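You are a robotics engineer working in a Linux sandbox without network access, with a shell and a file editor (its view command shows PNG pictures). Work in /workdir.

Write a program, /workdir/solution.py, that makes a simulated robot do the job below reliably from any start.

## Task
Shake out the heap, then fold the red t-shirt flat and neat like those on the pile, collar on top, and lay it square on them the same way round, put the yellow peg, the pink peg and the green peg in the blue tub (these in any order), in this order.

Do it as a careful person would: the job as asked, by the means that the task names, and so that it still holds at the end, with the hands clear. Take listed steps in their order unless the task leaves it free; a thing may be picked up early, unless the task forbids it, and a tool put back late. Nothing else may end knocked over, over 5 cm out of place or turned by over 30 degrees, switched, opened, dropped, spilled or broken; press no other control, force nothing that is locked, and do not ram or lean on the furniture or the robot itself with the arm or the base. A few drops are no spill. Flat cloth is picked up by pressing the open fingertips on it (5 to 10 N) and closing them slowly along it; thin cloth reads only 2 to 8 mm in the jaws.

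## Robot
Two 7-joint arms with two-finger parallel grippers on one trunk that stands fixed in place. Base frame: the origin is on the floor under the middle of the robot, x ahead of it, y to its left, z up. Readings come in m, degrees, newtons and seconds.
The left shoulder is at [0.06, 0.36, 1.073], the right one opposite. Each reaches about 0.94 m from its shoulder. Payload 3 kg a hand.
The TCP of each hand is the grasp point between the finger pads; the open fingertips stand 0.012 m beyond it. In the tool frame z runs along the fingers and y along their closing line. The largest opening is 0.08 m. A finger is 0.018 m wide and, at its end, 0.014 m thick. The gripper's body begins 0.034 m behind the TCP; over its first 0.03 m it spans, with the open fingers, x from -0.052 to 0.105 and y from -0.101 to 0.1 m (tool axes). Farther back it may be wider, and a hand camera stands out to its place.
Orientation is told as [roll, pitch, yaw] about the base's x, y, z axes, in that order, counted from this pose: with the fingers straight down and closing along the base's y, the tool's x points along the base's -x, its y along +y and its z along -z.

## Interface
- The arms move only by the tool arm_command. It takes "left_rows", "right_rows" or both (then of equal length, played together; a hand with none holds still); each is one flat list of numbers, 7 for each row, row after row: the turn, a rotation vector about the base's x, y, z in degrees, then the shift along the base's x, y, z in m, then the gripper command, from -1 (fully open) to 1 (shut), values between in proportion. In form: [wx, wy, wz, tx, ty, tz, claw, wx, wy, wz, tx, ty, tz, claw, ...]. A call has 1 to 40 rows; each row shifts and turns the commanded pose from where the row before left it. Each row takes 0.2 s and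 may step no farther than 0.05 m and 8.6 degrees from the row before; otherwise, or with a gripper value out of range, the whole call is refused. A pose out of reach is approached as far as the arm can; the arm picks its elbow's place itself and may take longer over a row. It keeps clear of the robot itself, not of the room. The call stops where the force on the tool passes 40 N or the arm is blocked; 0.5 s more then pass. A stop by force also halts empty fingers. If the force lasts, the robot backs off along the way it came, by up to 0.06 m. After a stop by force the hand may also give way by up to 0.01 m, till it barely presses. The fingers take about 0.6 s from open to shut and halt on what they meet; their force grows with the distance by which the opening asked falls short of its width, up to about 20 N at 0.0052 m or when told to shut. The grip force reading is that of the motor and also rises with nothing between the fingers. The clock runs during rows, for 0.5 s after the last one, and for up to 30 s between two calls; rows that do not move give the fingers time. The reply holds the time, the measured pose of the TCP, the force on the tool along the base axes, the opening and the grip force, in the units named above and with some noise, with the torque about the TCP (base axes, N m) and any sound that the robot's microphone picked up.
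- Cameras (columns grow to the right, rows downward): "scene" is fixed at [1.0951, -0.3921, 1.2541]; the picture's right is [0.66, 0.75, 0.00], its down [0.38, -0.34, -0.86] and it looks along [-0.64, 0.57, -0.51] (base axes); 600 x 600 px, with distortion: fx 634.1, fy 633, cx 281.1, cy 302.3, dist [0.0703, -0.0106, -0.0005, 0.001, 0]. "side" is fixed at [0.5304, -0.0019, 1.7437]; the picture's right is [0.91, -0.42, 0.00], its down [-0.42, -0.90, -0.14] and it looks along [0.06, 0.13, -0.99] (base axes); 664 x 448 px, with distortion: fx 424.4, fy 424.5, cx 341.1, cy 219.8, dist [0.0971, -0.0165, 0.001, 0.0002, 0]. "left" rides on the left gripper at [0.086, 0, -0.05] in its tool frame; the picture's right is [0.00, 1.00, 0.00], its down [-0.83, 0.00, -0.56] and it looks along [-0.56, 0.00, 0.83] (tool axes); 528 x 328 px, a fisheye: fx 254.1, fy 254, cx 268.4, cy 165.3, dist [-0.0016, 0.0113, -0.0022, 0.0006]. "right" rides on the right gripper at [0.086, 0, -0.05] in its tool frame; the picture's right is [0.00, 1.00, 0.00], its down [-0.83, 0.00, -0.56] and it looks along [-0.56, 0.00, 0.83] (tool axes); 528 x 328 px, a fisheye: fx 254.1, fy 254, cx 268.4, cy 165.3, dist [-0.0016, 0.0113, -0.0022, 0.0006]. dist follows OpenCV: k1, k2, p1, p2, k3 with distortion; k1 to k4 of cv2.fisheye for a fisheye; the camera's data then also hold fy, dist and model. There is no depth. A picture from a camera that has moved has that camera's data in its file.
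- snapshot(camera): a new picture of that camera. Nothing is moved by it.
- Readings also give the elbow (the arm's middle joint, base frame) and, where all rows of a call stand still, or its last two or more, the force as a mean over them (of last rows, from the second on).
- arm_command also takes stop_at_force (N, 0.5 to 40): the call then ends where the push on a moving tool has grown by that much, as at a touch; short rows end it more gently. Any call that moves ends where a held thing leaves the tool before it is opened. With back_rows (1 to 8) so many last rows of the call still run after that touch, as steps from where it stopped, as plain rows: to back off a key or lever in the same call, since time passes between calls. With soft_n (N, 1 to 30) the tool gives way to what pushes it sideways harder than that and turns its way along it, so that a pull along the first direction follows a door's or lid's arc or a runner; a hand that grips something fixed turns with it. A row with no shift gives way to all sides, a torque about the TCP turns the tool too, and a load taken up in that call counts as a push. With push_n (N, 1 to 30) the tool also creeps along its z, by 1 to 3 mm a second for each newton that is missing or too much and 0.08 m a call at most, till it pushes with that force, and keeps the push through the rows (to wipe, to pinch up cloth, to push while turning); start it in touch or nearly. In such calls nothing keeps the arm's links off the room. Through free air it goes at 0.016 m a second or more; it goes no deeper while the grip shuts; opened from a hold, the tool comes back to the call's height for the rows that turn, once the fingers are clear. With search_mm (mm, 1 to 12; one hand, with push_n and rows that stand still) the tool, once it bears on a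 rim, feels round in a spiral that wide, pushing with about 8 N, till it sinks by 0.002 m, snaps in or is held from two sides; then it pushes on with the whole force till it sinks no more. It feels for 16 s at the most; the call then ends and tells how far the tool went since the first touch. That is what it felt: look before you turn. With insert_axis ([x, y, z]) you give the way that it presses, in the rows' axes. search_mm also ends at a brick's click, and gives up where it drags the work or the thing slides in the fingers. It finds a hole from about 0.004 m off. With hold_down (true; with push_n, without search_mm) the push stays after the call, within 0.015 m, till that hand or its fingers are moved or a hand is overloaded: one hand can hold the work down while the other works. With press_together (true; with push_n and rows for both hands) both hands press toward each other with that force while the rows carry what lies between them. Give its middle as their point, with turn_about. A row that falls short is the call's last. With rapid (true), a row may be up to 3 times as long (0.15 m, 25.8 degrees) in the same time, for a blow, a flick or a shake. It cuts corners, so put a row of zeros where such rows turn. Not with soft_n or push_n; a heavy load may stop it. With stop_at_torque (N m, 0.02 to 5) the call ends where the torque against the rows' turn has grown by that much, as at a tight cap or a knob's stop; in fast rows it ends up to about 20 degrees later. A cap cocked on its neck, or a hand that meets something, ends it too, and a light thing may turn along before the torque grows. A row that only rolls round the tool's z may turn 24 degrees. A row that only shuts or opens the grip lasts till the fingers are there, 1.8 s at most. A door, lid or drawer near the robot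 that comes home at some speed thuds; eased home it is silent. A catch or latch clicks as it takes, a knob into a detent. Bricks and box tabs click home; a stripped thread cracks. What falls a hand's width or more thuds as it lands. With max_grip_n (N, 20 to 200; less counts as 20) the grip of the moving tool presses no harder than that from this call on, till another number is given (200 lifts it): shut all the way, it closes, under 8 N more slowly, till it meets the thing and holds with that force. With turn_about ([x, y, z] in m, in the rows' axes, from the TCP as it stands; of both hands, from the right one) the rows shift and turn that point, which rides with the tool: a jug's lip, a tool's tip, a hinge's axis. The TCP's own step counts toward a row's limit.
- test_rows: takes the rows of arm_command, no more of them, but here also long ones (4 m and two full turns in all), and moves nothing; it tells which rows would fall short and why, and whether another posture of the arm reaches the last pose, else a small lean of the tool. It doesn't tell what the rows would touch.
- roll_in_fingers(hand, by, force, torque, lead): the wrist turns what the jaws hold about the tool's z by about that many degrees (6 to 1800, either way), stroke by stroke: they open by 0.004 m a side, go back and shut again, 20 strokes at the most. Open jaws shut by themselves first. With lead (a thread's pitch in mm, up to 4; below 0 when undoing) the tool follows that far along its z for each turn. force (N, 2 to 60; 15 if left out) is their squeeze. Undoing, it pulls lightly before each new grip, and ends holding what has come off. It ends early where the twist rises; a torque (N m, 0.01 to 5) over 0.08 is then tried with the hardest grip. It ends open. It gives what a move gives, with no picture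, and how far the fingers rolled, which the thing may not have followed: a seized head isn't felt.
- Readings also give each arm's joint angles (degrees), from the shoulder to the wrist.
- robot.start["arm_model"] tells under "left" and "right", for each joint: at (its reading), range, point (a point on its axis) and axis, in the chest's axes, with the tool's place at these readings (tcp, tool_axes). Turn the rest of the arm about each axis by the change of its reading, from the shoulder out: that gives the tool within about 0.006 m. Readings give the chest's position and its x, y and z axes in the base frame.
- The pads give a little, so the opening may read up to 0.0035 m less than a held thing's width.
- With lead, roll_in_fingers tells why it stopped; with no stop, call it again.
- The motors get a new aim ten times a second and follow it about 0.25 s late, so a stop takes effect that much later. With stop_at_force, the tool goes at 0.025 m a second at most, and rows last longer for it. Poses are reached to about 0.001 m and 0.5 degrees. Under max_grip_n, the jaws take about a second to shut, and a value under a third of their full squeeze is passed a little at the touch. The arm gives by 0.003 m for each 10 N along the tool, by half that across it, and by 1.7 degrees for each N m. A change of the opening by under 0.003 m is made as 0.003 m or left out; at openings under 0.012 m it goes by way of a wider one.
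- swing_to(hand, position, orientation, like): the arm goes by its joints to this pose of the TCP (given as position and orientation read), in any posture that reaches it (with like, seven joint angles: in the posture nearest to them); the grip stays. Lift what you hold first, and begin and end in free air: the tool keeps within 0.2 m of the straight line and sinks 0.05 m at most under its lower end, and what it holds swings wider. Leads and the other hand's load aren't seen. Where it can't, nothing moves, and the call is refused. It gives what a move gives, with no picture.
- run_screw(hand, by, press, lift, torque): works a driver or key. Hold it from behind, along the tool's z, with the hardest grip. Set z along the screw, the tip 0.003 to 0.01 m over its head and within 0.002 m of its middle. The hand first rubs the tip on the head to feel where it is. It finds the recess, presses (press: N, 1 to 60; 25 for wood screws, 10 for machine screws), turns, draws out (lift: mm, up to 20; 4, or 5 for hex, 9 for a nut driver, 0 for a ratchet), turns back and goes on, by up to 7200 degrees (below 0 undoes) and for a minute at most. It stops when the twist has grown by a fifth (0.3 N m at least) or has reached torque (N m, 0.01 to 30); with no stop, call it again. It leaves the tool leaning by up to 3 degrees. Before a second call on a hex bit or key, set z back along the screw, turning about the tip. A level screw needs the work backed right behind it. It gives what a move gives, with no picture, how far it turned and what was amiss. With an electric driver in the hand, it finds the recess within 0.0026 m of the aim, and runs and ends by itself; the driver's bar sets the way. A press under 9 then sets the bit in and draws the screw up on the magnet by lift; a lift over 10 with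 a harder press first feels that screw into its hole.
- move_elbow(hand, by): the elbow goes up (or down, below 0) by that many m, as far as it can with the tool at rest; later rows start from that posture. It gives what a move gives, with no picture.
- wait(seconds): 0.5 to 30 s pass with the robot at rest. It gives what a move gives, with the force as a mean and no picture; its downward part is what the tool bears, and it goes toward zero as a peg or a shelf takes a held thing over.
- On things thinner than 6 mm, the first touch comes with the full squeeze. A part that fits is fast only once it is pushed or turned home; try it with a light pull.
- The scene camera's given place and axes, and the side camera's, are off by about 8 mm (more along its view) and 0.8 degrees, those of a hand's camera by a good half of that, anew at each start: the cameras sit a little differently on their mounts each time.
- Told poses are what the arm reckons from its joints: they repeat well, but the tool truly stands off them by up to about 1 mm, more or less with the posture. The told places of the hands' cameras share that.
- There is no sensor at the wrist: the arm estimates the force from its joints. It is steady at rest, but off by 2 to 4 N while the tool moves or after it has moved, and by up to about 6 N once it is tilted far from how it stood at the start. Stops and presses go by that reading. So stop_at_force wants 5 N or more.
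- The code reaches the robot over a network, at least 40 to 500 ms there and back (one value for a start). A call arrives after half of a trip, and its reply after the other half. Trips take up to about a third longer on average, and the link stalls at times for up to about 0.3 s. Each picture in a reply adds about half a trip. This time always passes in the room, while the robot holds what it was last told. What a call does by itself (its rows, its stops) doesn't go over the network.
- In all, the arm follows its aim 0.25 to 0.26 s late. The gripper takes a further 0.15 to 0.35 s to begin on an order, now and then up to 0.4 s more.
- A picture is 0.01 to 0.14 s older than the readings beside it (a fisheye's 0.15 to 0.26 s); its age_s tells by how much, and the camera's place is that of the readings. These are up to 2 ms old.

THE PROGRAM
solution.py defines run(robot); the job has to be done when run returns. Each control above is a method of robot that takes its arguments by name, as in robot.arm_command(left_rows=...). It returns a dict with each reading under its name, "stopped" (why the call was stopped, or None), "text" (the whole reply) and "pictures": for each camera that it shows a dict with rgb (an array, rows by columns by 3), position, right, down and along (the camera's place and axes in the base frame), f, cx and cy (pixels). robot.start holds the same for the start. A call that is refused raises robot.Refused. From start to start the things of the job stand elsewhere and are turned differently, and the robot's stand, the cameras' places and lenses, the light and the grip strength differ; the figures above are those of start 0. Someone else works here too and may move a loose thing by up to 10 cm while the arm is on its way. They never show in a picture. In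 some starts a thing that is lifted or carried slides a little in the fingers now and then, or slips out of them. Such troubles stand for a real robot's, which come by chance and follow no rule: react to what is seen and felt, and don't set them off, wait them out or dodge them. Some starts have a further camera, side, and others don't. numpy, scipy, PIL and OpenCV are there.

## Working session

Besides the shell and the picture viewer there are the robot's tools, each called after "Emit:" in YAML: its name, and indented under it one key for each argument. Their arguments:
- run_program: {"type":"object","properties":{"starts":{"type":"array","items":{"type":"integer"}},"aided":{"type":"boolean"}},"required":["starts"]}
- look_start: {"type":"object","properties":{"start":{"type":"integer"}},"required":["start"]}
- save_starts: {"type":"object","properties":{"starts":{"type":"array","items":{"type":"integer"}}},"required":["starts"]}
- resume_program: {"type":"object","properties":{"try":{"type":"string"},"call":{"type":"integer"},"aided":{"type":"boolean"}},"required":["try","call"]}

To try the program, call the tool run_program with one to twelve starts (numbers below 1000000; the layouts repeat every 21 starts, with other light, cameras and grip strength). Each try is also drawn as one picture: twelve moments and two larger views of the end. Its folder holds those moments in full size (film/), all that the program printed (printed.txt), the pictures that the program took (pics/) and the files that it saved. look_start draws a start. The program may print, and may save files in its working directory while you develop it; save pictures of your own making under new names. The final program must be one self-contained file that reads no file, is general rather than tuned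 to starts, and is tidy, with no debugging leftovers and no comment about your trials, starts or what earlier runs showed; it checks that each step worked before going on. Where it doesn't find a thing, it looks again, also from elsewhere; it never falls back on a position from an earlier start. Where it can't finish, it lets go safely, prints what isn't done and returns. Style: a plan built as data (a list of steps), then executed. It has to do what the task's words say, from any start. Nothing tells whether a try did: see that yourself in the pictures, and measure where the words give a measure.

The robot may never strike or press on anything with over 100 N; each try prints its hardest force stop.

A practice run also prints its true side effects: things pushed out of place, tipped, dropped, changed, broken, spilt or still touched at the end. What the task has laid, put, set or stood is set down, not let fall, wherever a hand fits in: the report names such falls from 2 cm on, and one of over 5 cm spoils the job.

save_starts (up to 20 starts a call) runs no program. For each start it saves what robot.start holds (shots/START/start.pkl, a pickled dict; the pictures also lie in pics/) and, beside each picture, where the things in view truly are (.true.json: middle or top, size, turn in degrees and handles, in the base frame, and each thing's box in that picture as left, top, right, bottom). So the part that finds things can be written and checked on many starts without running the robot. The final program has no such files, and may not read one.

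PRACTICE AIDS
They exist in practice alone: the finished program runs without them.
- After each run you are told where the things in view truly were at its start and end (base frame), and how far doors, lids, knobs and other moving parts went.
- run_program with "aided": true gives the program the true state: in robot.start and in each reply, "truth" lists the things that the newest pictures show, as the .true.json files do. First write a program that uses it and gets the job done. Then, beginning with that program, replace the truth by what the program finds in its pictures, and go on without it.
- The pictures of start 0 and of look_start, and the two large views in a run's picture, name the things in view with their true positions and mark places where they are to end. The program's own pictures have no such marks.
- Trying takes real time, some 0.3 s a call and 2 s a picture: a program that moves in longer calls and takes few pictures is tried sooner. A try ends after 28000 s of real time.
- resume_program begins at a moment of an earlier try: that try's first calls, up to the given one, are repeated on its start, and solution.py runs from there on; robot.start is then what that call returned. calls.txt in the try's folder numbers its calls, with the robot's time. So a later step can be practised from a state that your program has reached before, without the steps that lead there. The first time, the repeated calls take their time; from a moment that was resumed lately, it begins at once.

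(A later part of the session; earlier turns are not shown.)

```bash
cd /workdir && cat src/f_cloth.py
```

```text
# -------------------------------------------------------------- holding cloth

LEAST_CLOTH = 0.001              # the jaws read more than this while they hold cloth
CLAMP_SPAN = 0.095               # between the hands when both pinch the same fold


def holds_cloth(station, hand):
    return station.arms.gap[hand] == 0 and station.arms.opening(hand) > LEAST_CLOTH


def check_holds(station, hands):
    for hand in hands:
        if not holds_cloth(station, hand):
            raise Trouble(f"the {hand} hand has no cloth")


def pinch(station, poses, gap, push=7):
    """Press the open fingertips on the cloth and close them along it."""
    arms = station.arms
    arms.move({h: [shifted(p, dz=0.12), shifted(p, dz=0.03), shifted(p, dz=0.012)] for h, p in poses.items()},
              speed=(0.24, 0.2, 0.06), gaps=dict.fromkeys(poses, gap))
    arms.move(poses, speed=0.012, stop_at_force=6)
    if arms.jaws(dict.fromkeys(poses, 0.0), wait_rows=4, push_n=push):
        arms.jaws(dict.fromkeys(poses, 0.0))
    check_holds(station, poses)


def pinch_ends(station, grasps, gap, push=7):
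    """Pinch at each hand's pose; the heading beside it is that in which the cloth runs from there."""
    pinch(station, {h: p for h, (p, _) in grasps.items()}, gap, push)
    station.holds.update({h: p[3] + wrap(-inward - 90 * SIDE[h]) for h, (p, inward) in grasps.items()})


def cloth_grasps(station, hand, xy, axis, gap, slack):
    """Costs and poses, best first, that pinch across the axis with both fingertips on the bare table's cloth."""
    return [(cost, p) for cost, p in station.grasp_poses(hand, xy, station.top + TIP, axis, slack, 8)
            if station.free(xy + np.outer((-1, 1), towards(p[3] + 90)) * gap / 2).all()]


def take(station, hand, score, gap=0.06, inward=None):
    """Pinch the shirt at the end that scores highest of those that the hand can get at."""
    usable = largest(station.shirt & station.free(MAP_XY))
    ends = outline(usable) if usable.any() else []
    while len(ends):
        end = ends[score(ends).argmax()]
        into = heading(middle(usable & (np.linalg.norm(MAP_XY - end, axis=2) < 0.05)) - end)
        runs = into if inward is None else inward
        for _, p in cloth_grasps(station, hand, end + 0.022 * towards(into), runs, gap, 90):
            if station.leaves_room(hand, p):
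                note('TAKE', hand, p, runs, end)  #dev
                return pinch_ends(station, {hand: (p, runs)}, gap)
        ends = ends[np.linalg.norm(ends - end, axis=1) > 0.02]
    raise Trouble(f"the {hand} hand can't get at the shirt")


def nearness(place):
    return lambda ends: -np.linalg.norm(ends - place, axis=1)


def release(station, hands):
    arms = station.arms
    arms.jaws({h: max(arms.gap[h], 0.04) for h in hands})
    arms.move({h: shifted(arms.pose(h), dz=0.1 * (arms.pose(h)[2] < station.top + 0.25)) for h in hands}, speed=0.15)


def holding(station, hand, xy, height, facing=0.0):
    """The pose in which a hand holds its end of the cloth over this place, clear of what stands there."""
    arms = station.arms
    yaw = arms.yaw_within_range(hand, xy, station.holds[hand] + facing)
    height = max(height, sample(station.heights, [xy])[0] + 0.03)
    for rise, tilt in itertools.product((0.0, 0.015, 0.03, 0.06), (0, 10, 20, 30)):
        p = arms.leaning(hand, xy, station.top + height + rise, yaw,
                         least=np.clip(50 * (height - 0.2), 0, 25), besides=-tilt * towards(yaw))
        if station.clears(p):
            break
    return p


def abreast(station, centre, width, height, facing=0.0):
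    """Both hands with the cloth between them, on a line at right angles to the heading facing."""
    return {h: holding(station, h, centre + towards(facing + 90 * SIDE[h]) * width / 2, height, facing) for h in HANDS}


def astride(station, centre, facing, height, roll=0.0, most_lean=70.0):
    """Both hands close together on one fold, splayed so that the arms have room; None if they can't be."""
    arms, options = station.arms, {h: [] for h in HANDS}
    for hand, splay in itertools.product(HANDS, range(4, 27, 2)):
        outward = towards(facing + 90 * SIDE[hand])
        p = arms.leaning(hand, centre + outward * CLAMP_SPAN / 2, station.top + height, facing - 90 * SIDE[hand],
                         least=roll, besides=-outward * splay, out=facing)
        lean = p[4:] @ towards(facing)
        if lean < most_lean + 0.1 and arms.reaches(hand, p) and station.clears(p):
            options[hand].append(((splay - 16) ** 2 / 20 + lean / 2, p))
    best, least = None, np.inf
    for (cost, left), (more, right) in sorted(itertools.product(*options.values()), key=lambda o: o[0][0] + o[1][0]):
        if cost + more < least:
            room = arms.room_between({"left": left, "right": right})
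            if room > -0.003 and cost + more + 300 * max(0.008 - room, 0) < least:
                best, least = {"left": left, "right": right}, cost + more + 300 * max(0.008 - room, 0)
    return best


def carry(station, pairs, speed):
    """Move both hands, which hold the cloth, through these pairs of poses."""
    if None in pairs:
        raise Trouble("the hands can't go there together")
    station.arms.move({h: [pair[h] for pair in pairs] for h in HANDS}, speed=speed)
    check_holds(station, HANDS)


def hang(station, drop, slack):
    """Lift the cloth, which then hangs down by drop, draw it taut and shake it; returns the hands' distance."""
    arms, centre, height = station.arms, np.array([station.edge + 0.12, station.mid]), drop + 0.13
    width = max(np.linalg.norm(arms.pose("left")[:3] - arms.pose("right")[:3]) - 0.02, 0.26)
    carry(station, [{h: shifted(arms.pose(h), dz=0.08) for h in HANDS}, abreast(station, centre, width, height)], 0.2)
    arms.move({h: shifted(arms.pose(h), dy=SIDE[h] * (0.62 - width) / 2) for h in HANDS}, speed=0.025, stop_at_force=5)
    width = arms.pose("left")[1] - arms.pose("right")[1] - slack
    carry(station, [abreast(station, centre, width, height)], 0.1)
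    arms.shake(HANDS, strokes=2, depth=0.085)
    note('HANG', width, _spy[0].own())  #dev
    return width


def let_go(station):
    """Lay down whatever the hands hold, and lift them clear."""
    arms = station.arms
    holders = [h for h in HANDS if holds_cloth(station, h)]
    for hand in set(HANDS) - set(holders):
        with contextlib.suppress(Trouble):
            release(station, [hand])
            arms.move({hand: station.aside(hand)})
    if holders:
        way = (station.edge + 0.15, station.mid, station.top + 0.11) - np.mean([arms.pose(h)[:3] for h in holders], axis=0)
        with contextlib.suppress(Trouble):
            if way[2] < 0:
                arms.move({h: [shifted(arms.pose(h), *way[:2]), shifted(arms.pose(h), *way)] for h in holders}, speed=0.15)
    for hand in holders:
        with contextlib.suppress(Trouble):
            release(station, [hand])


# ------------------------------------------------------ shaking out, spreading

SLANT = -8                       # the hands' line is turned so far as they lay the shirt across
DIAGONAL = 38                    # between the shirt's middle line and that from a cuff to the hem's other corner


def print_on(station, level=0.01):
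    """The map of the print on the shirt's chest, as far as it shows."""
    return common_part(station.views, station.top + level, lambda view: view.colour("yellow")) & grown(station.shirt, 0.02)


def trail(station, hand):
    """Shake the shirt from one hand and draw it out over the table; the other hand takes its far end."""
    arms, other = station.arms, OTHER[hand]

    def over(x, y, height):
        return holding(station, hand, (station.edge + x, station.mid + SIDE[hand] * y), height)

    arms.move({hand: [shifted(arms.pose(hand), dz=0.12), over(0.14, -0.1, 0.62)], other: [station.aside(other)] * 2})
    check_holds(station, [hand])
    arms.shake([hand])
    arms.move({hand: [over(0.14, -0.13, 0.52), over(0.12, 0.2, 0.18), over(0.11, 0.27, 0.16)]}, speed=0.2)
    check_holds(station, [hand])
    station.look([other])
    take(station, other, lambda ends: -SIDE[hand] * ends[:, 1])


def put_down(station, hand):
    low = holding(station, hand, (station.edge + 0.12, station.mid + SIDE[hand] * 0.17), 0.06)
    if station.leaves_room(hand, low):
        station.arms.move({hand: low})
    release(station, [hand])


def lay_across(station, free):
    """Lay the shirt down from the two ends held; the hand named lets go and looks."""
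    width = hang(station, 0.33, slack=0.03)
    y = station.mid - np.clip(np.ptp(station.lane) / 2 - 0.055 - (width - 0.06) / 2, -0.05, 0.0)
    carry(station, [abreast(station, np.array([station.edge + x, y + aside]), width - less, height, SLANT) for x, aside, height, less in
                    ((0.02, 0.02, 0.32, 0.0), (0.08, 0.02, 0.24, 0.0), (0.28, 0.0, 0.12, 0.02), (0.31, 0.0, 0.08, 0.06))], 0.16)
    release(station, [free])
    station.look([free])


def open_hem(station):
    """The lie of the hem's right corner, if the shirt lies open from its cuffs and the left hand has one; or None."""
    if area(station.shirt) < 0.08 or not holds_cloth(station, "left"):
        return None
    lie = Lie.of(station.shirt, 180 + SLANT, 32)
    return lie.part("hem", -1) and lie.part("hem", 1)


def free_shoulder(station):
    """The lie of the near shoulder, if the shirt lies open from a cuff on the left to the hem on the right; or None."""
    if area(station.shirt) < 0.06:
        return None
    lie = Lie.of(station.shirt, SLANT - DIAGONAL, 20)
    return lie.part("sleeve", -1) and lie.part("shoulder", -1, least=0.84)


def shake_out(station):
    """Hang the shirt from one far end after another, till it hangs open from a cuff and the hem's other corner."""
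    clear_lane(station)
    centre, free = middle(station.shirt), "right"
    station.arms.move({"left": station.aside("left")})
    take(station, "right", lambda ends: -nearness(centre)(ends) - 2 * np.maximum(ends[:, 0] - station.edge - 0.26, 0))
    trail(station, "right")
    put_down(station, "right")
    trail(station, "left")
    for _ in range(7):
        lay_across(station, free)
        if free_shoulder(station):
            return
        hem = open_hem(station)
        if hem:
            take(station, "right", nearness(hem.place(LENGTH + 0.03, HALF_WIDTH + 0.03)), 0.04, hem.down + 180 + DIAGONAL)
        else:
            release(station, [OTHER[free]])
            station.arms.move({"right": station.aside("right")})
            take(station, "left", lambda ends: -ends[:, 0])
            trail(station, "left")
        free = "left" if hem else "right"
    raise Trouble("the shirt does not hang open")


def lay_flat(station, start, end):
    """Hang the shirt from one side, collar left, and lay it down as the hands go from start to end behind the edge."""
    width = hang(station, 0.39, slack=0.012)
    onward = np.sign(end - start)
    room = signed_distance(station.heights > 0)

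    def roominess(y):
        lie = Lie(None, (station.edge + end - onward * 0.12, y), -90)
        collar, hem = sample(room, lie.place((0.035, LENGTH - 0.018), (-onward * STRIP_WIDTH / 2,) * 2))
        return min(collar, hem - 0.015, sample(room, lie.place(*PATTERN.T)).min() + 0.04, 0.055) + 0.05 * y

    y = max(station.mid + np.arange(0.15, 0.3, 0.005), key=roominess) - (LENGTH - 0.016) + width / 2
    note('LAY', y, width, station.lane)  #dev
    way = [(start, 0.45), *np.linspace((start, 0.38), (end - onward * 0.05, 0.08), 3), (end, 0.03)]
    carry(station, [abreast(station, np.array([station.edge + x, y]), width, height) for x, height in way], 0.16)
    release(station, HANDS)
    station.look()


def lay_by_side(station, side, shoulder):
    """With a corner of the hem in the right hand, take the shoulder of that side too, and lay the shirt chest up."""
    towards_robot = (area(print_on(station)) > 0.0002) == (side < 0)
    poses = [p for _, p in cloth_grasps(station, "left", shoulder.place(0.058, 0.136 * side), shoulder.down, 0.04, 90)
             if station.leaves_room("left", p)]
    if not poses:
        raise Trouble("the left hand can't get at the shoulder")
    note('TAKE shoulder', poses[0], towards_robot)  #dev
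    pinch_ends(station, {"left": (poses[0], shoulder.down)}, 0.04)
    lay_flat(station, *((0.39, 0.05) if towards_robot else (0.005, 0.345)))


def spread(station):
    """Change from the cuff to the shoulder that is on the same side as the hem's corner."""
    shoulder = free_shoulder(station)
    if not holds_cloth(station, "right"):
        take(station, "right", nearness(shoulder.place(LENGTH + 0.05, -HALF_WIDTH - 0.05)), 0.04, shoulder.down + 180 - DIAGONAL / 2)
        station.arms.move({"right": holding(station, "right", station.arms.pose("right")[:2], 0.06)}, speed=0.12)
    release(station, ["left"])
    lay_by_side(station, -1, shoulder)


def smooth_sides(station):
    """Side, lie of the shoulder and of the hem (or None) for each smooth sleeve, if the collar is to the left."""
    if area(station.shirt) < 0.06:
        return []
    lie = Lie.of(station.shirt, -90, 28)
    sleeves = {side: lie.part("sleeve", side) for side in (1, -1)}
    return [(side, lie.part("shoulder", side) or sleeve, lie.part("hem", side))
            for side, sleeve in sleeves.items() if sleeve and abs(sleeve.down + 90) < 35]


def face_up(station):
    """Hang the shirt from the shoulder and the hem of a smooth side, till it lies ready to fold."""
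    for _ in range(3):
        sides = smooth_sides(station)
        if not sides or fold_line(station):
            return
        side, shoulder, hem = max(sides, key=lambda s: s[2] is not None)
        take(station, "right", nearness((hem or shoulder).place(LENGTH + 0.1, (HALF_WIDTH + 0.1) * side)), 0.04, shoulder.down + 180)
        lay_by_side(station, side, shoulder)


# ------------------------------------------------------------------- folding

PRINT_DOWN = 0.15                # the print's middle, under the collar
STRIP_WIDTH, STRIP_SKEW = 0.174, 25.0
STRIP_TAPER = 0.014              # it is made narrower at the collar, where it widens again as it hangs
STRIP_SIZE = np.array([0.435, STRIP_WIDTH + 0.004])
TOP_HALF = 0.234                 # from the collar to the fold across the chest
# The hands' way as they lay a packet down: how far beyond its middle, and how high.
PACKET_WAY = ((0.125, 0.27), (0.125, 0.23), (0.015, 0.131), (-0.02, 0.091), (-0.05, 0.06), (-0.065, 0.045), (-0.08, 0.03))


def fold_line(station):
    """A side and the hands' grasps at the ends of its fold line, if it lies smooth with the chest up; or None."""
    chest = print_on(station)
    for side, shoulder, hem in smooth_sides(station) if area(chest) > 0.0012 else ():
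        out, grasps = STRIP_WIDTH / 2 * side, {}
        note('FLAT', side, area(chest), middle(chest) - shoulder.place(PRINT_DOWN, 0.0), hem and hem.place(LENGTH, out) - shoulder.place(LENGTH, out))  #dev
        if (hem is None or np.linalg.norm(hem.place(LENGTH, out) - shoulder.place(LENGTH, out)) > 0.06
                or np.linalg.norm(middle(chest) - shoulder.place(PRINT_DOWN, 0.0)) > 0.028):
            continue
        for hand, lie, down, across, way_in in (("left", shoulder, 0.015, out - side * STRIP_TAPER / 2, 1), ("right", hem, LENGTH, out, -1)):
            inward = lie.down + 90 - 90 * way_in
            options = [(cost + 80 * depth, p) for depth in (0.018, 0.028, 0.04)
                       for cost, p in cloth_grasps(station, hand, lie.place(down + way_in * depth, across), inward, 0.045, 15)]
            if options:
                grasps[hand] = min(options, key=lambda option: option[0])[1], inward
        if len(grasps) == 2:
            return side, grasps
    return None


def strip_place(station):
    """The middle of a skewed strip that lies clear of things, and that both hands can pinch across."""
    room = signed_distance(station.heights > 0)
    places = [np.array([station.edge + x, station.mid + y, 90 - STRIP_SKEW]) for x in (0.17, 0.185) for y in np.arange(-0.05, 0.051, 0.01)]
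    for at in sorted(places, key=lambda at: 0.05 * np.hypot(at[0] - station.edge, at[1] - station.mid)
                     - min(sample(room, rim_points(at, STRIP_SIZE)).min(), 0.012)):
        if astride(station, at[:2] + (0.008, 0.0), at[2], TIP + 0.006, most_lean=0):
            return at[:2]
    raise Trouble("there is no place for the folded shirt")


def fold_sides(station):
    """Lift the shirt along one fold line, so that this side falls under, and lay it down over the other."""
    side, grasps = fold_line(station)
    centre, facing = strip_place(station), -STRIP_SKEW
    note('FOLD', side, grasps, centre)  #dev
    pinch_ends(station, grasps, 0.045, push=9)
    width = hang(station, 0.34, slack=0.012)
    onward = towards(facing) * side
    crease, rest = centre - onward * (STRIP_WIDTH / 2 + 0.002), STRIP_WIDTH - 0.007
    way = ((0.18, 0.42), (0.16, 0.34), (0.0, rest + 0.015), (-0.03, rest + 0.01), (0.01, rest - 0.005),
           (rest / 2 - 0.01, rest / 2 + 0.02), (rest - 0.03, 0.045), (rest - 0.01, 0.03))
    pairs = [abreast(station, crease + onward * d, width, height, facing) for d, height in way]
    for pair, (d, height) in zip(pairs, way):
        pair["left"][:3] -= STRIP_TAPER * np.append(onward * (np.clip(d / rest, 0, 1) - 0.5), min(height / rest, 1))
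    carry(station, pairs, [0.2] + [0.12] * 7)
    release(station, HANDS)
    station.look()


def folded_shape(station, level, collar_at_print):
    """Middle, heading of the collar and size of the shirt, if it fills a rectangle with the print in its middle line."""
    shirt, chest = shirt_map(station.views, station.top + level), print_on(station, level)
    if area(chest) < 0.0015 or area(shirt) < 0.02:
        return None
    centre, angle, size = rectangle(shirt, heading(middle(chest) - middle(shirt)) + 180 * (not collar_at_print))
    off_line = (middle(chest) - centre) @ towards(angle + 90)
    note('SHAPE', centre, angle, size, 'fill', area(shirt) / size.prod(), 'print', (middle(chest) - centre) @ towards(angle), off_line, area(chest))  #dev
    return (centre, angle, size) if area(shirt) / size.prod() > 0.85 and abs(off_line) < 0.02 else None


def strip_shape(station):
    shape = folded_shape(station, 0.01, True)
    return shape if shape and (np.abs(shape[2] - STRIP_SIZE) < (0.035, 0.022)).all() else None


def packet_shape(station, level=0.0):
    shape = folded_shape(station, level + 0.018, False)
    return shape if shape and (np.abs(shape[2] - PILE_SIZE) < 0.025).all() else None


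def packet_way(station, centre, facing, level=0.0):
    """The pairs of poses that lay a packet down with its middle here and its collar to the heading facing."""
    return [astride(station, centre + d * towards(facing), facing, level + height) for d, height in PACKET_WAY]


def lift_packet(station, fold, facing, level, gap, roll, goal):
    """Pinch the shirt with both hands across this place, lift it so that it hangs doubled, and bring it to a goal."""
    arms = station.arms
    poses = astride(station, fold, facing, level + TIP + 0.006, roll, most_lean=roll + 2.5)
    if poses is None:
        raise Trouble("both hands can't get at the fold")
    note('ASTRIDE', poses, arms.room_between(poses))  #dev
    arms.move({h: shifted(p, *(0.03 * towards(facing + 90 * SIDE[h]) - (0.04, 0.0)), 0.2) for h, p in poses.items()},
              gaps=dict.fromkeys(HANDS, gap))
    pinch(station, poses, gap, push=11)
    clear = np.array([max(fold[0], station.edge + 0.16), fold[1]])
    turning = [astride(station, clear + (goal[0] - clear) * k ** 2, facing + (goal[1] - facing) * min(1.5 * k, 1), goal[2])
               for k in (0.0, 0.22, 0.44, 0.67)]
    carry(station, [{h: shifted(p, dz=0.1) for h, p in poses.items()}, *turning], 0.12)
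    shot(station, 'hang')  #dev


def lay_packet(station, way):
    carry(station, way, [0.12] + [0.1] * (len(way) - 1))
    release(station, HANDS)


def fold_in_half(station):
    """Lift the strip across its middle, and lay it down at the near right with the collar half on top."""
    centre, collar, size = strip_shape(station)
    first = max(min(station.lane[1] - 0.125, 0.11) - 0.235, station.lane[0] + 0.115)
    for y in np.arange(first, station.mid + 0.01, 0.01):
        place = np.array([station.edge + 0.138, y])
        way = packet_way(station, place, 0.0)
        if None not in way:
            break
    else:
        raise Trouble("there is no room to lay it down")
    note('PACKET PLACE', place)  #dev
    lift_packet(station, centre + towards(collar) * (size[0] / 2 - TOP_HALF), collar, 0.0, 0.07, 0.0, (place + (0.1, 0.0), 0.0, 0.295))
    lay_packet(station, way)
    station.look()
```

```bash
cd /workdir && cat src/c_view.py src/d_pattern.py
```

```text
# -------------------------------------------------------------------- vision

CELL = 0.002
MAP_X = np.arange(0.30, 1.20, CELL)
MAP_Y = np.arange(-0.80, 0.80, CELL)
MAP_XY = np.stack(np.meshgrid(MAP_X, MAP_Y, indexing="ij"), axis=-1)
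# Colours as (hue from, hue to, least strength) in the plane of log(R/G), log(B/G),
# counted from the table's own colour.
COLOURS = {"red": (-23, 11, 0.30), "pink": (12, 55, 0.35), "yellow": (-100, -58, 0.45),
           "green": (-165, -112, 0.18), "blue": (100, 160, 0.35)}


def cell_of(xy):
    """Column and row of a place in a map."""
    return ((np.asarray(xy)[..., :2] - (MAP_X[0], MAP_Y[0])) / CELL)[..., ::-1]


def place_of(cell):
    return np.asarray(cell)[..., ::-1] * CELL + (MAP_X[0], MAP_Y[0])


def sample(grid, xy):
    cell = cell_of(xy)
    return ndimage.map_coordinates(grid.astype(np.float32, copy=False), [cell[..., 1], cell[..., 0]],
                                   order=1, mode="nearest")


def disc(radius):
    size = 2 * int(round(radius / CELL)) + 1
    return cv2.getStructuringElement(cv2.MORPH_ELLIPSE, (size, size))


def opened(mask, radius):
    return cv2.morphologyEx(mask.astype(np.uint8), cv2.MORPH_OPEN, disc(radius)) > 0


def closed(mask, radius):
    return cv2.morphologyEx(mask.astype(np.uint8), cv2.MORPH_CLOSE, disc(radius)) > 0


def grown(mask, radius):
    return cv2.dilate(mask.astype(np.uint8), disc(radius)) > 0


def largest(mask):
    labels, count = ndimage.label(mask)
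    return labels == np.bincount(labels[mask]).argmax() if count else mask


def area(mask):
    return mask.sum() * CELL ** 2


def pieces(mask):
    labels, count = ndimage.label(mask)
    return [labels == k + 1 for k in range(count)]


def middle(mask):
    return MAP_XY[mask].mean(axis=0)


def outline(mask):
    contours, _ = cv2.findContours(mask.astype(np.uint8), cv2.RETR_EXTERNAL, cv2.CHAIN_APPROX_NONE)
    return place_of(max(contours, key=len)[:, 0])


def rectangle(mask, near):
    """Middle, heading (within 45 degrees of near) and size of the least rectangle round a mask."""
    centre, size, angle = cv2.minAreaRect(outline(mask).astype(np.float32) * 1000)
    if abs(wrap(angle - near, period=180)) > 45:
        size, angle = size[::-1], angle + 90
    return np.array(centre) / 1000, wrap(angle, near, 180), np.array(size) / 1000


def long_axis(mask):
    return heading(np.linalg.eigh(np.cov(MAP_XY[mask].T))[1][:, 1])


def rim_points(at, size):
    """Points all round the rectangles of this size at these places (x, y, heading)."""
    own = np.array([p for k in np.linspace(-0.5, 0.5, 13) for p in ((k, -0.5), (k, 0.5), (-0.5, k), (0.5, k))]) * size
    at = np.asarray(at)[..., None, :]
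    return at[..., :2] + own[:, :1] * towards(at[..., 2]) + own[:, 1:] * towards(at[..., 2] + 90)


def polygon(points):
    """The map of the least convex shape round these points."""
    mask = np.zeros(MAP_XY.shape[:2], np.uint8)
    return cv2.fillConvexPoly(mask, cv2.convexHull(np.round(cell_of(points)).astype(np.int32)), 1) > 0


class View:
    """One picture, with its camera in the table's frame and its pixels sorted by colour."""

    def __init__(self, picture, frame, hidden_by=()):
        back = turn(-frame)
        self.picture = picture
        self.position = back @ picture["position"]
        self.axes = back @ np.column_stack([picture[k] for k in ("right", "down", "along")])
        self.fisheye = picture.get("model") == "fisheye"
        self.rgb = cv2.GaussianBlur(picture["rgb"].astype(np.float32), (0, 0), 0.7)
        log = np.log(self.rgb + 8)
        chroma = log[..., [0, 2]] - log[..., [1]]
        self.clear = self._clear_pixels(hidden_by)
        greyish = self.clear & (np.abs(chroma - (-0.05, -0.04)).max(axis=2) < 0.1) & (self.rgb[..., 1] > 60)
        greenest = greyish & (chroma[..., 0] <= np.percentile(chroma[greyish, 0], 50)) if greyish.any() else greyish
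        self.chroma = chroma - (np.median(chroma[greenest], axis=0) if greenest.any() else 0.0)
        self.brightness = self.rgb[..., 0] / min(np.percentile(self.rgb[greenest, 0], 90) if greenest.any() else 255, 225)
        self.hue = np.degrees(np.arctan2(self.chroma[..., 1], self.chroma[..., 0]))
        self.strength = np.linalg.norm(self.chroma, axis=2)

    def _clear_pixels(self, balls):
        """The pixels that show neither a hand camera's own fingers nor the other arm."""
        rows, columns = self.rgb.shape[:2]
        clear = np.ones((rows, columns), np.uint8)
        if self.fisheye:
            v, u = np.mgrid[:rows, :columns]
            across = (u - self.picture["cx"]) / self.picture["f"]
            down = (v - self.picture["cy"]) / self.picture["f"]
            clear[(np.hypot(across, down) > 1.05) | (down > 0.52) | ((down > 0.21) & (np.abs(across) > 0.33))] = 0
        for *centre, radius in balls:
            ray = np.array(centre) - self.position
            if ray @ self.axes[:, 2] > 0.02 and np.linalg.norm(ray) > radius * 1.2:
                a = unit(np.cross(ray, (0.1, 0.2, 1.0)))
                b = unit(np.cross(ray, a))
                rim = [centre + 1.15 * radius * (a * np.cos(t) + b * np.sin(t)) for t in np.arange(0, 6.28, 0.4)]
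                cv2.fillConvexPoly(clear, np.clip(self.pixel(rim), -5000, 5000).astype(np.int32), 0)
        return clear > 0

    def pixel(self, points):
        x, y, z = np.moveaxis((np.asarray(points) - self.position) @ self.axes, -1, 0)
        k = self.picture.get("dist", np.zeros(5))
        if self.fisheye:
            r = np.hypot(x, y) + 1e-9
            t = np.arctan2(r, z)
            scale = t * np.polyval([k[3], k[2], k[1], k[0], 1.0], np.minimum(t, 1.5) ** 2) / r
        else:
            z = np.maximum(z, 1e-3)
            r2 = np.minimum((x * x + y * y) / (z * z), 2.0)
            scale = (1 + k[0] * r2 + k[1] * r2 * r2) / z
        return np.stack([self.picture["cx"] + self.picture["f"] * x * scale,
                         self.picture["cy"] + self.picture.get("fy", self.picture["f"]) * y * scale], axis=-1)

    def colour(self, name):
        low, high, least = COLOURS[name]
        return (self.hue > low) & (self.hue < high) & (self.strength > least) & self.clear

    def redness(self, low, high):
        """The pixels that are redder than the table by so much: pale things, too, stand out by this."""
        red = cv2.GaussianBlur(self.chroma[..., 0], (0, 0), 1.5)
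        return (red > low) & (red < high) & self.clear

    def from_above(self, z, *images):
        """The images as maps of the level z."""
        uv = self.pixel(np.dstack([MAP_XY, np.full(MAP_XY.shape[:2], z)])).astype(np.float32)
        maps = [cv2.remap(image.astype(np.float32), uv, None, cv2.INTER_LINEAR) for image in images]
        return [m > 0.5 if image.dtype == bool else m for m, image in zip(maps, images)]


def common_part(views, z, pixels):
    """The map of what some view shows as pixels(view) at the level z, and no view shows otherwise."""
    some, denied = np.zeros((2, *MAP_XY.shape[:2]), bool)
    for view in views:
        shown, clear = view.from_above(z, pixels(view), view.clear)
        some |= shown
        denied |= clear & ~shown
    return some & ~denied


def footprint(views, low, high, pixels):
    """The map of a thing with upright sides between two levels."""
    return common_part(views, low, pixels) & common_part(views, high, pixels)


def near_edge(views, z):
    """Heading and distance of the straight line that has the table beyond it and none before it."""
    off, on = (sum(view.from_above(z, view.redness(*limits))[0].astype(np.float32) for view in views)
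               for limits in ((0.05, 9.0), (-0.05, 0.05)))
    distances, along = np.arange(0.3, 0.8, CELL), np.arange(-0.6, 0.6, 0.01)

    def best(angle):
        xy = distances[:, None, None] * towards(angle) + along[:, None] * towards(angle + 90)
        before, beyond = (sample(np.pad(grid[1:-1, 1:-1], 1), xy) for grid in (off, on))
        score = sum((np.roll(before, k, axis=0) * np.roll(beyond, -k, axis=0)).sum(axis=1) for k in (1, 2, 3, 5))
        return score[5:-5].max(), angle, distances[5 + score[5:-5].argmax()]

    rough = max(best(angle) for angle in range(-60, 61, 2))[1]
    score, angle, distance = max(best(rough + more) for more in np.arange(-1.5, 1.6, 0.25))
    if score < 60:
        raise Trouble("the table's edge is not to be seen")
    return angle, distance


def pale_pixels(view):
    """What is white or beige, and so redder or much brighter than the table."""
    pale = view.redness(0.055, 0.25) | (view.brightness > 1.12) & view.clear
    return ndimage.binary_opening(pale & ~ndimage.binary_dilation(view.strength > 0.3, iterations=5))


def shirt_pixels(view):
    """The red cloth with its print."""
    red = ndimage.binary_opening(view.colour("red"))
    warm = (view.hue > -100) & (view.hue < 0) & (view.strength > 0.6) & view.clear
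    return ndimage.binary_fill_holes(ndimage.binary_propagation(red, mask=red | warm))


def shirt_map(views, z):
    return largest(opened(common_part(views, z, shirt_pixels), 0.004))


# ------------------------------------------------------------ shirt's pattern

LENGTH, HALF_WIDTH = 0.42, 0.156
# The corners of one half of the flat shirt: (down from the collar, out from the middle).
CUFF, HEM = (0.111, 0.251), (LENGTH, HALF_WIDTH)
CORNERS = ((0.016, 0.025), (0.0, 0.05), (0.043, 0.145), CUFF, (0.189, 0.203), (0.184, 0.163), HEM)
# Stretches of that outline: (down from, down to, out from, out to).
PARTS = {"shoulder": (0.0, 0.05, -0.07, 0.15), "sleeve": (0.0, 0.2, 0.04, 0.26), "hem": (0.31, LENGTH, 0.02, 0.17)}


def pattern_outline(step=0.012):
    """Points round the flat shirt, and the outward normal at each."""
    half = np.array(CORNERS)
    corners = np.vstack([half, half[::-1] * (1, -1)])
    points, normals = [], []
    for a, b in zip(corners, np.roll(corners, -1, axis=0)):
        count = max(2, int(round(np.linalg.norm(b - a) / step)))
        points += [a + (b - a) * (k + 0.5) / count for k in range(count)]
        normals += [unit((a[1] - b[1], b[0] - a[0]))] * count
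    return np.array(points), np.array(normals)


PATTERN, PATTERN_NORMALS = pattern_outline()


def signed_distance(mask):
    inside, outside = (cv2.distanceTransform(m.astype(np.uint8), cv2.DIST_L2, 5) for m in (mask, ~mask))
    return (outside - inside) * CELL


class Lie:
    """The pattern with its collar at origin and its hem to the heading down, laid over the cloth's outline."""

    def __init__(self, distance, origin, down):
        self.distance, self.origin, self.down = distance, np.asarray(origin), down

    @classmethod
    def of(cls, mask, about=0, within=180):
        """The lie, with down near a heading, in which most of the two outlines agree."""
        distance, whole = signed_distance(mask), np.ones(len(PATTERN), bool)
        lies = [cls(distance, *guess).fitted(whole) for guess in cls.guesses(mask, range(about - within, about + within, 4))]
        return max(lies, key=lambda lie: lie.agreement(whole))

    @staticmethod
    def guesses(mask, headings, count=6, bin_size=0.006):
        """The origins and headings for which most pairs of outline points vote."""
        edge = outline(mask)[::2]
        facing = heading(np.roll(edge, -2, axis=0) - np.roll(edge, 2, axis=0))
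        facing += 90 if sample(mask, edge + 0.005 * towards(facing + 90)).mean() < 0.5 else -90
        found = []
        for down in headings:
            i, k = np.nonzero(np.abs(wrap(facing[:, None] - heading(PATTERN_NORMALS) - down)) < 14)
            cells = np.round((edge[i] - PATTERN[k] @ turn(down)[:2, :2].T) / bin_size).astype(int)
            low = cells.min(axis=0)
            votes = np.zeros(np.ptp(cells, axis=0) + 1, np.float32)
            np.add.at(votes, tuple((cells - low).T), 1)
            votes = cv2.blur(votes, (3, 3))
            found.append((votes.max(), (np.unravel_index(votes.argmax(), votes.shape) + low) * bin_size, down))
        guesses = []
        for _, origin, down in sorted(found, key=lambda f: -f[0]):
            if all(abs(wrap(down - other)) > 10 for _, other in guesses):
                guesses.append((origin, down))
        return guesses[:count]

    def place(self, down, out):
        return self.origin + np.stack([down, out], axis=-1) @ turn(self.down)[:2, :2].T

    def agreement(self, chosen, tolerance=0.008):
        """The share of the chosen points of the pattern that lie on the cloth's outline."""
        inner, outer = (sample(self.distance, self.place(*(PATTERN[chosen] + step * PATTERN_NORMALS[chosen]).T))
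                        for step in (-0.005, 0.005))
        return np.mean(np.exp(-((inner + outer) / 2 / tolerance) ** 2) * np.clip((outer - inner) / 0.008, 0, 1))

    def fitted(self, chosen, shift=(0.0, 0.0)):
        """The lie near this one in which the chosen points agree best; the search begins so far off."""
        pivot = PATTERN[chosen].mean(axis=0)
        there = self.place(*pivot)

        def moved(by):
            return Lie(self.distance, there + by[:2] - turn(self.down + by[2])[:2, :2] @ pivot, self.down + by[2])

        simplex = np.append(shift, 0.0) + np.vstack([np.zeros(3), np.diag([0.01, 0.01, 4.0])])
        return moved(optimize.minimize(lambda by: 60 * by[:2] @ by[:2] - moved(by).agreement(chosen), simplex[0],
                                       method="Nelder-Mead", options={"initial_simplex": simplex, "maxfev": 100}).x)

    def part(self, name, side, least=0.68):
        """The lie of one part of the shirt on this side of its middle, or None if that part is not smooth."""
        top, bottom, inner, outer = PARTS[name]
        down, out = PATTERN[:, 0], PATTERN[:, 1] * side
        chosen = (down > top - 1e-6) & (down < bottom + 1e-6) & (out > inner) & (out < outer)
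        lie = max((self.fitted(chosen, shift) for shift in ((0, 0), (0.025, 0), (-0.025, 0), (0, 0.025), (0, -0.025))),
                  key=lambda lie: lie.agreement(chosen))
        note('  PART', name, side, round(lie.agreement(chosen), 2), lie.origin, round(lie.down), 'of', self.origin, round(self.down))  #dev
        return lie if lie.agreement(chosen) > least and abs(lie.down - self.down) < 20 else None
```

```bash
cd /workdir && cat src/e_station.py src/z_plan.py dev/devlog.py dev/few.py
```

```text
# ------------------------------------------------------------------- station

EDGE_ROUNDING = 0.007            # the flat top begins this far behind the edge that is seen
USUAL_TABLE_TOP = 0.74           # good enough to look by, until the top has been felt
BASKET_HEIGHT, TUB_HEIGHT, PILE_HEIGHT, STACK_HEIGHT = 0.09, 0.05, 0.042, 0.075
TUB_SIZE, PILE_SIZE = np.array([0.14, 0.12]), np.array([0.229, 0.189])


class Station:
    """The robot at its table: what it has seen there, and how it keeps clear of it."""

    def __init__(self, robot):
        self.robot, self.arms = robot, Arms(robot)
        self.top = USUAL_TABLE_TOP
        self.edge = None
        self.lane = None             # right and left bound of the free stretch round the heap
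        self.things = {}             # name: (map, height)
        self.heights = np.zeros(MAP_XY.shape[:2], np.float32)
        self.views = []              # those of the last look,
        self.shirt = None            # and the map of the shirt in them
        self.holds = {}              # hand: its yaw when the cloth that it holds runs along y to the other hand
        self.pile = self.home = None  # where the pile is, and where it belongs
        self.under_shirt = None      # the pile's place less the shirt's, once that lies on it

    @property
    def mid(self):
        return float(np.mean(self.lane))

    # -- looking

    def view(self, camera):
        picture = self.robot.snapshot(camera=camera)["pictures"][camera]
        in_the_way = [self.arms.balls(h, self.arms.pose(h)) for h in HANDS if h != camera]
        return View(picture, self.arms.frame, np.vstack(in_the_way))

    def lookout(self, hand):
        return self.arms.leaning(hand, (self.edge + 0.16, self.mid + 0.2 * SIDE[hand]), self.top + 0.43, -90 * SIDE[hand])

    def aside(self, hand):
        return pose((self.edge + 0.03, self.mid + 0.36 * SIDE[hand]), self.top + 0.38, -60 * SIDE[hand])

    def look(self, hands=HANDS):
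        """Look at the lane from its sides."""
        self.arms.move({h: self.lookout(h) for h in hands}, speed=0.24, gaps=dict.fromkeys(hands, FULL_GAP), rest=1)
        self.views = [self.view(h) for h in hands]
        self.shirt = shirt_map(self.views, self.top + 0.006)
        dump('look', self, self.shirt)  #dev

    def look_over(self, hand, xy, yaw, height=0.36):
        """Look down on a place with one hand."""
        p = self.arms.leaning(hand, np.asarray(xy) - 0.3 * height * towards(yaw), self.top + height, yaw)
        self.arms.move({hand: p}, rest=1)
        self.views = [self.view(hand)]
        dump('over', self)  #dev
        return self.views

    # -- keeping clear

    def chart(self, name, mask, height):
        self.things[name] = mask, height
        self.heights = self.heights_without()

    def unchart(self, name):
        self.things.pop(name, None)
        self.heights = self.heights_without()

    def heights_without(self, *left_out):
        return np.max([grown(m, 0.012) * np.float32(h) for name, (m, h) in self.things.items() if name not in left_out], axis=0)

    def free(self, xy):
        """Whether these places are on the bare table."""
        return (sample(self.heights, xy) == 0) & (np.asarray(xy)[..., 0] > self.edge + 0.012)

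    def clears(self, p, heights=None):
        """Whether the hand's body is above the table and the things on it at these poses."""
        under = p[..., None, :3] + UNDERSIDE @ np.swapaxes(tool_axes(p), -1, -2)
        return (under[..., 2] > self.top + sample(self.heights if heights is None else heights, under) + 0.004).all(axis=-1)

    def leaves_room(self, hand, p):
        """Whether the hand can come down to this pose with the other arm where it is."""
        other = {OTHER[hand]: self.arms.pose(OTHER[hand])}
        return all(self.arms.room_between({hand: shifted(p, dz=dz), **other}) > 0.03 for dz in (0.0, 0.07, 0.14))

    def grasp_poses(self, hand, xy, z, axis, slack, most_roll):
        """Poses, best first with their costs, that close across the axis give or take slack degrees."""
        off, flip, pitch, roll = np.array(list(itertools.product(
            range(-slack, slack + 1, 15), (0, 180), (0, -10, 10, -18, 18, -24), range(-most_roll, most_roll + 1, 4)))).T
        yaw = self.arms.unwound(hand, xy, axis + off + flip)
        poses = pose(np.broadcast_to(xy, (len(yaw), 2)), z, yaw, towards(yaw) * pitch[:, None] + towards(yaw + 90) * roll[:, None])
        costs = abs(off) / 45 + abs(pitch) / 20 + (roll / 5) ** 2 + abs(yaw + 60 * SIDE[hand]) / 120
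        best = {}
        for i in sorted(np.flatnonzero(self.arms.reaches(hand, poses) & self.clears(poses)), key=costs.__getitem__):
            best.setdefault(yaw[i], (costs[i], poses[i]))
        return list(best.values())

    # -- survey

    def find_table(self):
        arms = self.arms
        arms.frame = 0.0
        arms.move({h: pose((0.42, 0.22 * SIDE[h]), self.top + 0.46, 0.0) for h in HANDS},
                  gaps=dict.fromkeys(HANDS, FULL_GAP), rest=1)
        self.views = [self.view(h) for h in HANDS]
        dump('first', self)  #dev
        arms.frame, edge = near_edge(self.views, self.top)
        self.edge = edge + EDGE_ROUNDING
        heap = shirt_map([View(view.picture, arms.frame) for view in self.views], self.top + 0.02)
        if area(heap) < 0.005:
            heap = shirt_map([self.view("scene")], self.top + 0.03)
        if area(heap) < 0.005:
            raise Trouble("the red t-shirt is not to be seen")
        self.lane = middle(heap)[1] + np.array([-0.3, 0.3])
        note('TABLE', arms.frame, self.edge, self.lane)  #dev

    def find_lane(self):
        """Chart what stands to either side of the shirt, as the hand above that side sees its top."""
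        self.arms.move({h: pose((self.edge + 0.03, self.mid + 0.27 * SIDE[h]), self.top + 0.44, 0.0) for h in HANDS},
                       gaps=dict.fromkeys(HANDS, FULL_GAP), rest=1)
        self.views = [self.view(h) for h in HANDS]
        self.shirt = shirt_map(self.views, self.top + 0.006)
        if area(self.shirt) < 0.005:
            raise Trouble("the red t-shirt is not to be seen")
        self.chart_sides(*self.views)
        dump('lane', self, self.shirt)  #dev
        note('LANE', self.lane, self.lane[1] - self.lane[0])  #dev

    def chart_sides(self, left, right):
        on_table = (MAP_XY[..., 0] > self.edge + 0.02) & (MAP_XY[..., 0] < self.edge + 0.5)
        pale = common_part([right], self.top + BASKET_HEIGHT, pale_pixels)
        low = common_part([left], self.top + 0.045, lambda view: view.colour("green") | view.colour("blue"))
        found = {"basket": (ndimage.binary_fill_holes(closed(pale & on_table & (MAP_XY[..., 1] < self.mid), 0.03)), BASKET_HEIGHT + 0.008, 0.02),
                 "low things": (closed(low & on_table, 0.006), TUB_HEIGHT, 0.015)}
        covered = grown(self.shirt, 0.03) & (self.heights > 0)
        self.things = {name: (mask & covered, height) for name, (mask, height) in self.things.items()}
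        for name, (mask, height, least) in found.items():
            self.chart(name, opened(mask, least) | self.things.get(name, [False])[0], height)
        taken = MAP_Y[np.any([mask[MAP_X < self.edge + 0.36] for mask, _ in self.things.values()], axis=(0, 1))]
        self.lane = np.array([taken[taken < self.mid].max(initial=self.mid - 0.3),
                              taken[taken > self.mid].min(initial=self.mid + 0.3)])

    def feel_top(self):
        arms = self.arms
        places = MAP_XY[~grown(self.shirt | (self.heights > 0), 0.11) & (MAP_XY[..., 0] > self.edge + 0.03)]
        xy = places[np.linalg.norm(places - (self.edge, self.mid - 0.1), axis=1).argmin()]
        p = arms.leaning("right", xy, self.top + TIP + 0.025, 90.0)
        arms.move({"right": [shifted(p, dz=0.12), p]}, gaps={"right": 0.02})
        if arms.feel("right", shifted(p, dz=-0.06), speed=0.009) < 0.003:
            raise Trouble("the table's top was not felt")
        self.top = arms.pose("right")[2] - TIP
        note('TOP', self.top)  #dev
        arms.move({"right": shifted(p, dz=0.12)})


def survey(station):
    station.find_table()
    station.find_lane()
    station.feel_top()


# ---------------------------------------------------------------------- plan

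# needs tells from the last look whether the shirt is as the step wants it; that checks the step before.
Step = collections.namedtuple("Step", "name act needs", defaults=[None])

PLAN = [
    Step("find the table and the heap", survey),
    Step("shake out the heap", shake_out),
    Step("spread the shirt out", spread, needs=free_shoulder),
    Step("smooth it with its chest up", face_up, needs=smooth_sides),
    Step("fold its sides under", fold_sides, needs=fold_line),
    Step("fold it in half", fold_in_half, needs=strip_shape),
    Step("bring the pile within reach", fetch_pile, needs=is_packet),
    Step("lay the shirt on the pile", stack, needs=is_packet),
    Step("slide the pile back to its place", return_pile),
    *(Step(f"put the {colour} peg in the tub", functools.partial(put_peg, colour=colour)) for colour in PEGS),
]
MOST_SETBACKS = 8
MOST_GOES = 2                    # at a step that needs something, before the shirt is shaken out anew


def step_to_resume(station, index, goes):
    """After a setback: let go, look, and find the latest step up to this one that can be begun."""
    if station.lane is not None:
        let_go(station)
    if PLAN[index].needs:
        station.look()
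    while PLAN[index].needs and (goes[index] >= MOST_GOES or not PLAN[index].needs(station)):
        index -= 1
    return index


def run(robot):
    robot = Spy(robot)  #dev
    station, goes = Station(robot), collections.Counter()
    index, setbacks, troubled = 0, 0, False
    while index < len(PLAN) and setbacks <= MOST_SETBACKS:
        try:
            if troubled:
                index, troubled = step_to_resume(station, index, goes), False
            step = PLAN[index]
            note('STEP', step.name, robot.t)  #dev
            if step.needs is None:
                goes.clear()
            elif not step.needs(station):
                raise Trouble("the shirt does not lie as this step needs")
            goes[index] += 1
            step.act(station)
            index += 1
        except (Trouble, robot.Refused) as trouble:
            print(f"Setback at '{PLAN[index].name}': {trouble}")
            note('SETBACK', PLAN[index].name, trouble)  #dev
            setbacks, troubled = setbacks + 1, True
    with contextlib.suppress(Trouble, robot.Refused):
        if station.lane is not None:
            let_go(station)
    print("Not done: " + "; ".join(step.name for step in PLAN[index:]) if index < len(PLAN) else "Done.")
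    shot(station, 'end')  #dev


import time, pickle, traceback
_log=open('log.txt','w'); _t0=time.time(); _n=[0]; _spy=[None]
np.set_printoptions(precision=3,suppress=True,linewidth=200)
def note(*a): print(*a,file=_log,flush=True)
def truth(name,st):
    t=_spy[0].truth.get(name)
    if t is None: return None
    return 'truly', turn(-st.arms.frame)@t['centre'], t.get('yaw',0)-st.arms.frame
class Spy:
    def __init__(s,r): s.r=r; s.start=r.start; s.Refused=r.Refused; s.n=0; s.truth={t['name']:t for t in r.start.get('truth',[])}; s.t=r.start['time_s']; _spy[0]=s
    def __getattr__(s,name):
        def f(**k):
            r=getattr(s.r,name)(**k); s.n+=1
            s.truth.update({t['name']:t for t in r.get('truth',[])})
            if 'left_position' in r:
                s.t=r['time_s']
                o={a:b for a,b in k.items() if 'rows' not in a}
                note(f"  #{s.n} t={r['time_s']} w={time.time()-_t0:.0f} {o or ''}",*[f"{h[0].upper()}{np.array(r[h+'_position'])}{np.array(r[h+'_orientation']).round().astype(int)}F{np.array(r[h+'_force'])} {r[h+'_finger_gap']*1000:.1f}mm {r[h+'_grip_force']}N E{np.array(r[h+'_elbow']).round(2)} J{np.array(r[h+'_joint angles']).round().astype(int)}" for h in HANDS if h+'_rows' in k or name!='arm_command'],(r['stopped'] or '')[:120], r['text'].split('time_s')[0][:240].strip() if not r['stopped'] else '')
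            return r
        return f
    def own(s):
        t=s.truth.get('small red t-shirt')
        return None if t is None else np.array(t['own_corners']+[t['neck']])
def shot(st,tag):
    _n[0]+=1; v=st.robot.snapshot(camera='scene')['pictures']['scene']; cv2.imwrite(f'v{_n[0]:02d}_{tag}.jpg',v['rgb'][...,::-1])
def dump(tag,st,mask=None):
    _n[0]+=1; name=f'v{_n[0]:02d}_{tag}'; views=st.views; z=st.top+0.006; own=_spy[0].own()
    if own is not None: own=own@turn(st.arms.frame)
    note('DUMP',name,'call',_spy[0].n,'' if mask is None else f'area {area(mask):.4f}')
    pickle.dump(dict(views=[v.picture for v in views],clear=[np.packbits(v.clear) for v in views],z=z,frame=st.arms.frame,own=own,truth=_spy[0].truth,edge=st.edge,lane=st.lane),open(name+'.pkl','wb'))
    acc=np.zeros((*MAP_XY.shape[:2],3)); W=np.zeros(MAP_XY.shape[:2])+1e-9
    for v in views:
        rgb,c=v.from_above(z,v.picture['rgb'],v.clear); w=c/(np.linalg.norm(MAP_XY-v.position[:2],axis=2)**2+0.05)**6
        acc+=rgb*w[...,None]; W+=w
    im=np.ascontiguousarray((acc/W[...,None]).astype(np.uint8)[...,::-1])
    if mask is not None and mask.any(): cv2.polylines(im,[cell_of(outline(mask)).astype(np.int32)],True,(255,255,255),1)
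    cv2.drawContours(im,cv2.findContours((st.heights>0).astype(np.uint8),cv2.RETR_LIST,cv2.CHAIN_APPROX_NONE)[0],-1,(0,200,255),1)
    if own is not None and mask is not None:
        for p in own: cv2.circle(im,tuple(int(x) for x in cell_of(np.array(p))),4,(255,255,0),1)
    cv2.imwrite(name+'.jpg',im[50:400,190:720][::-1,::-1])
MOST_SETBACKS=3
```

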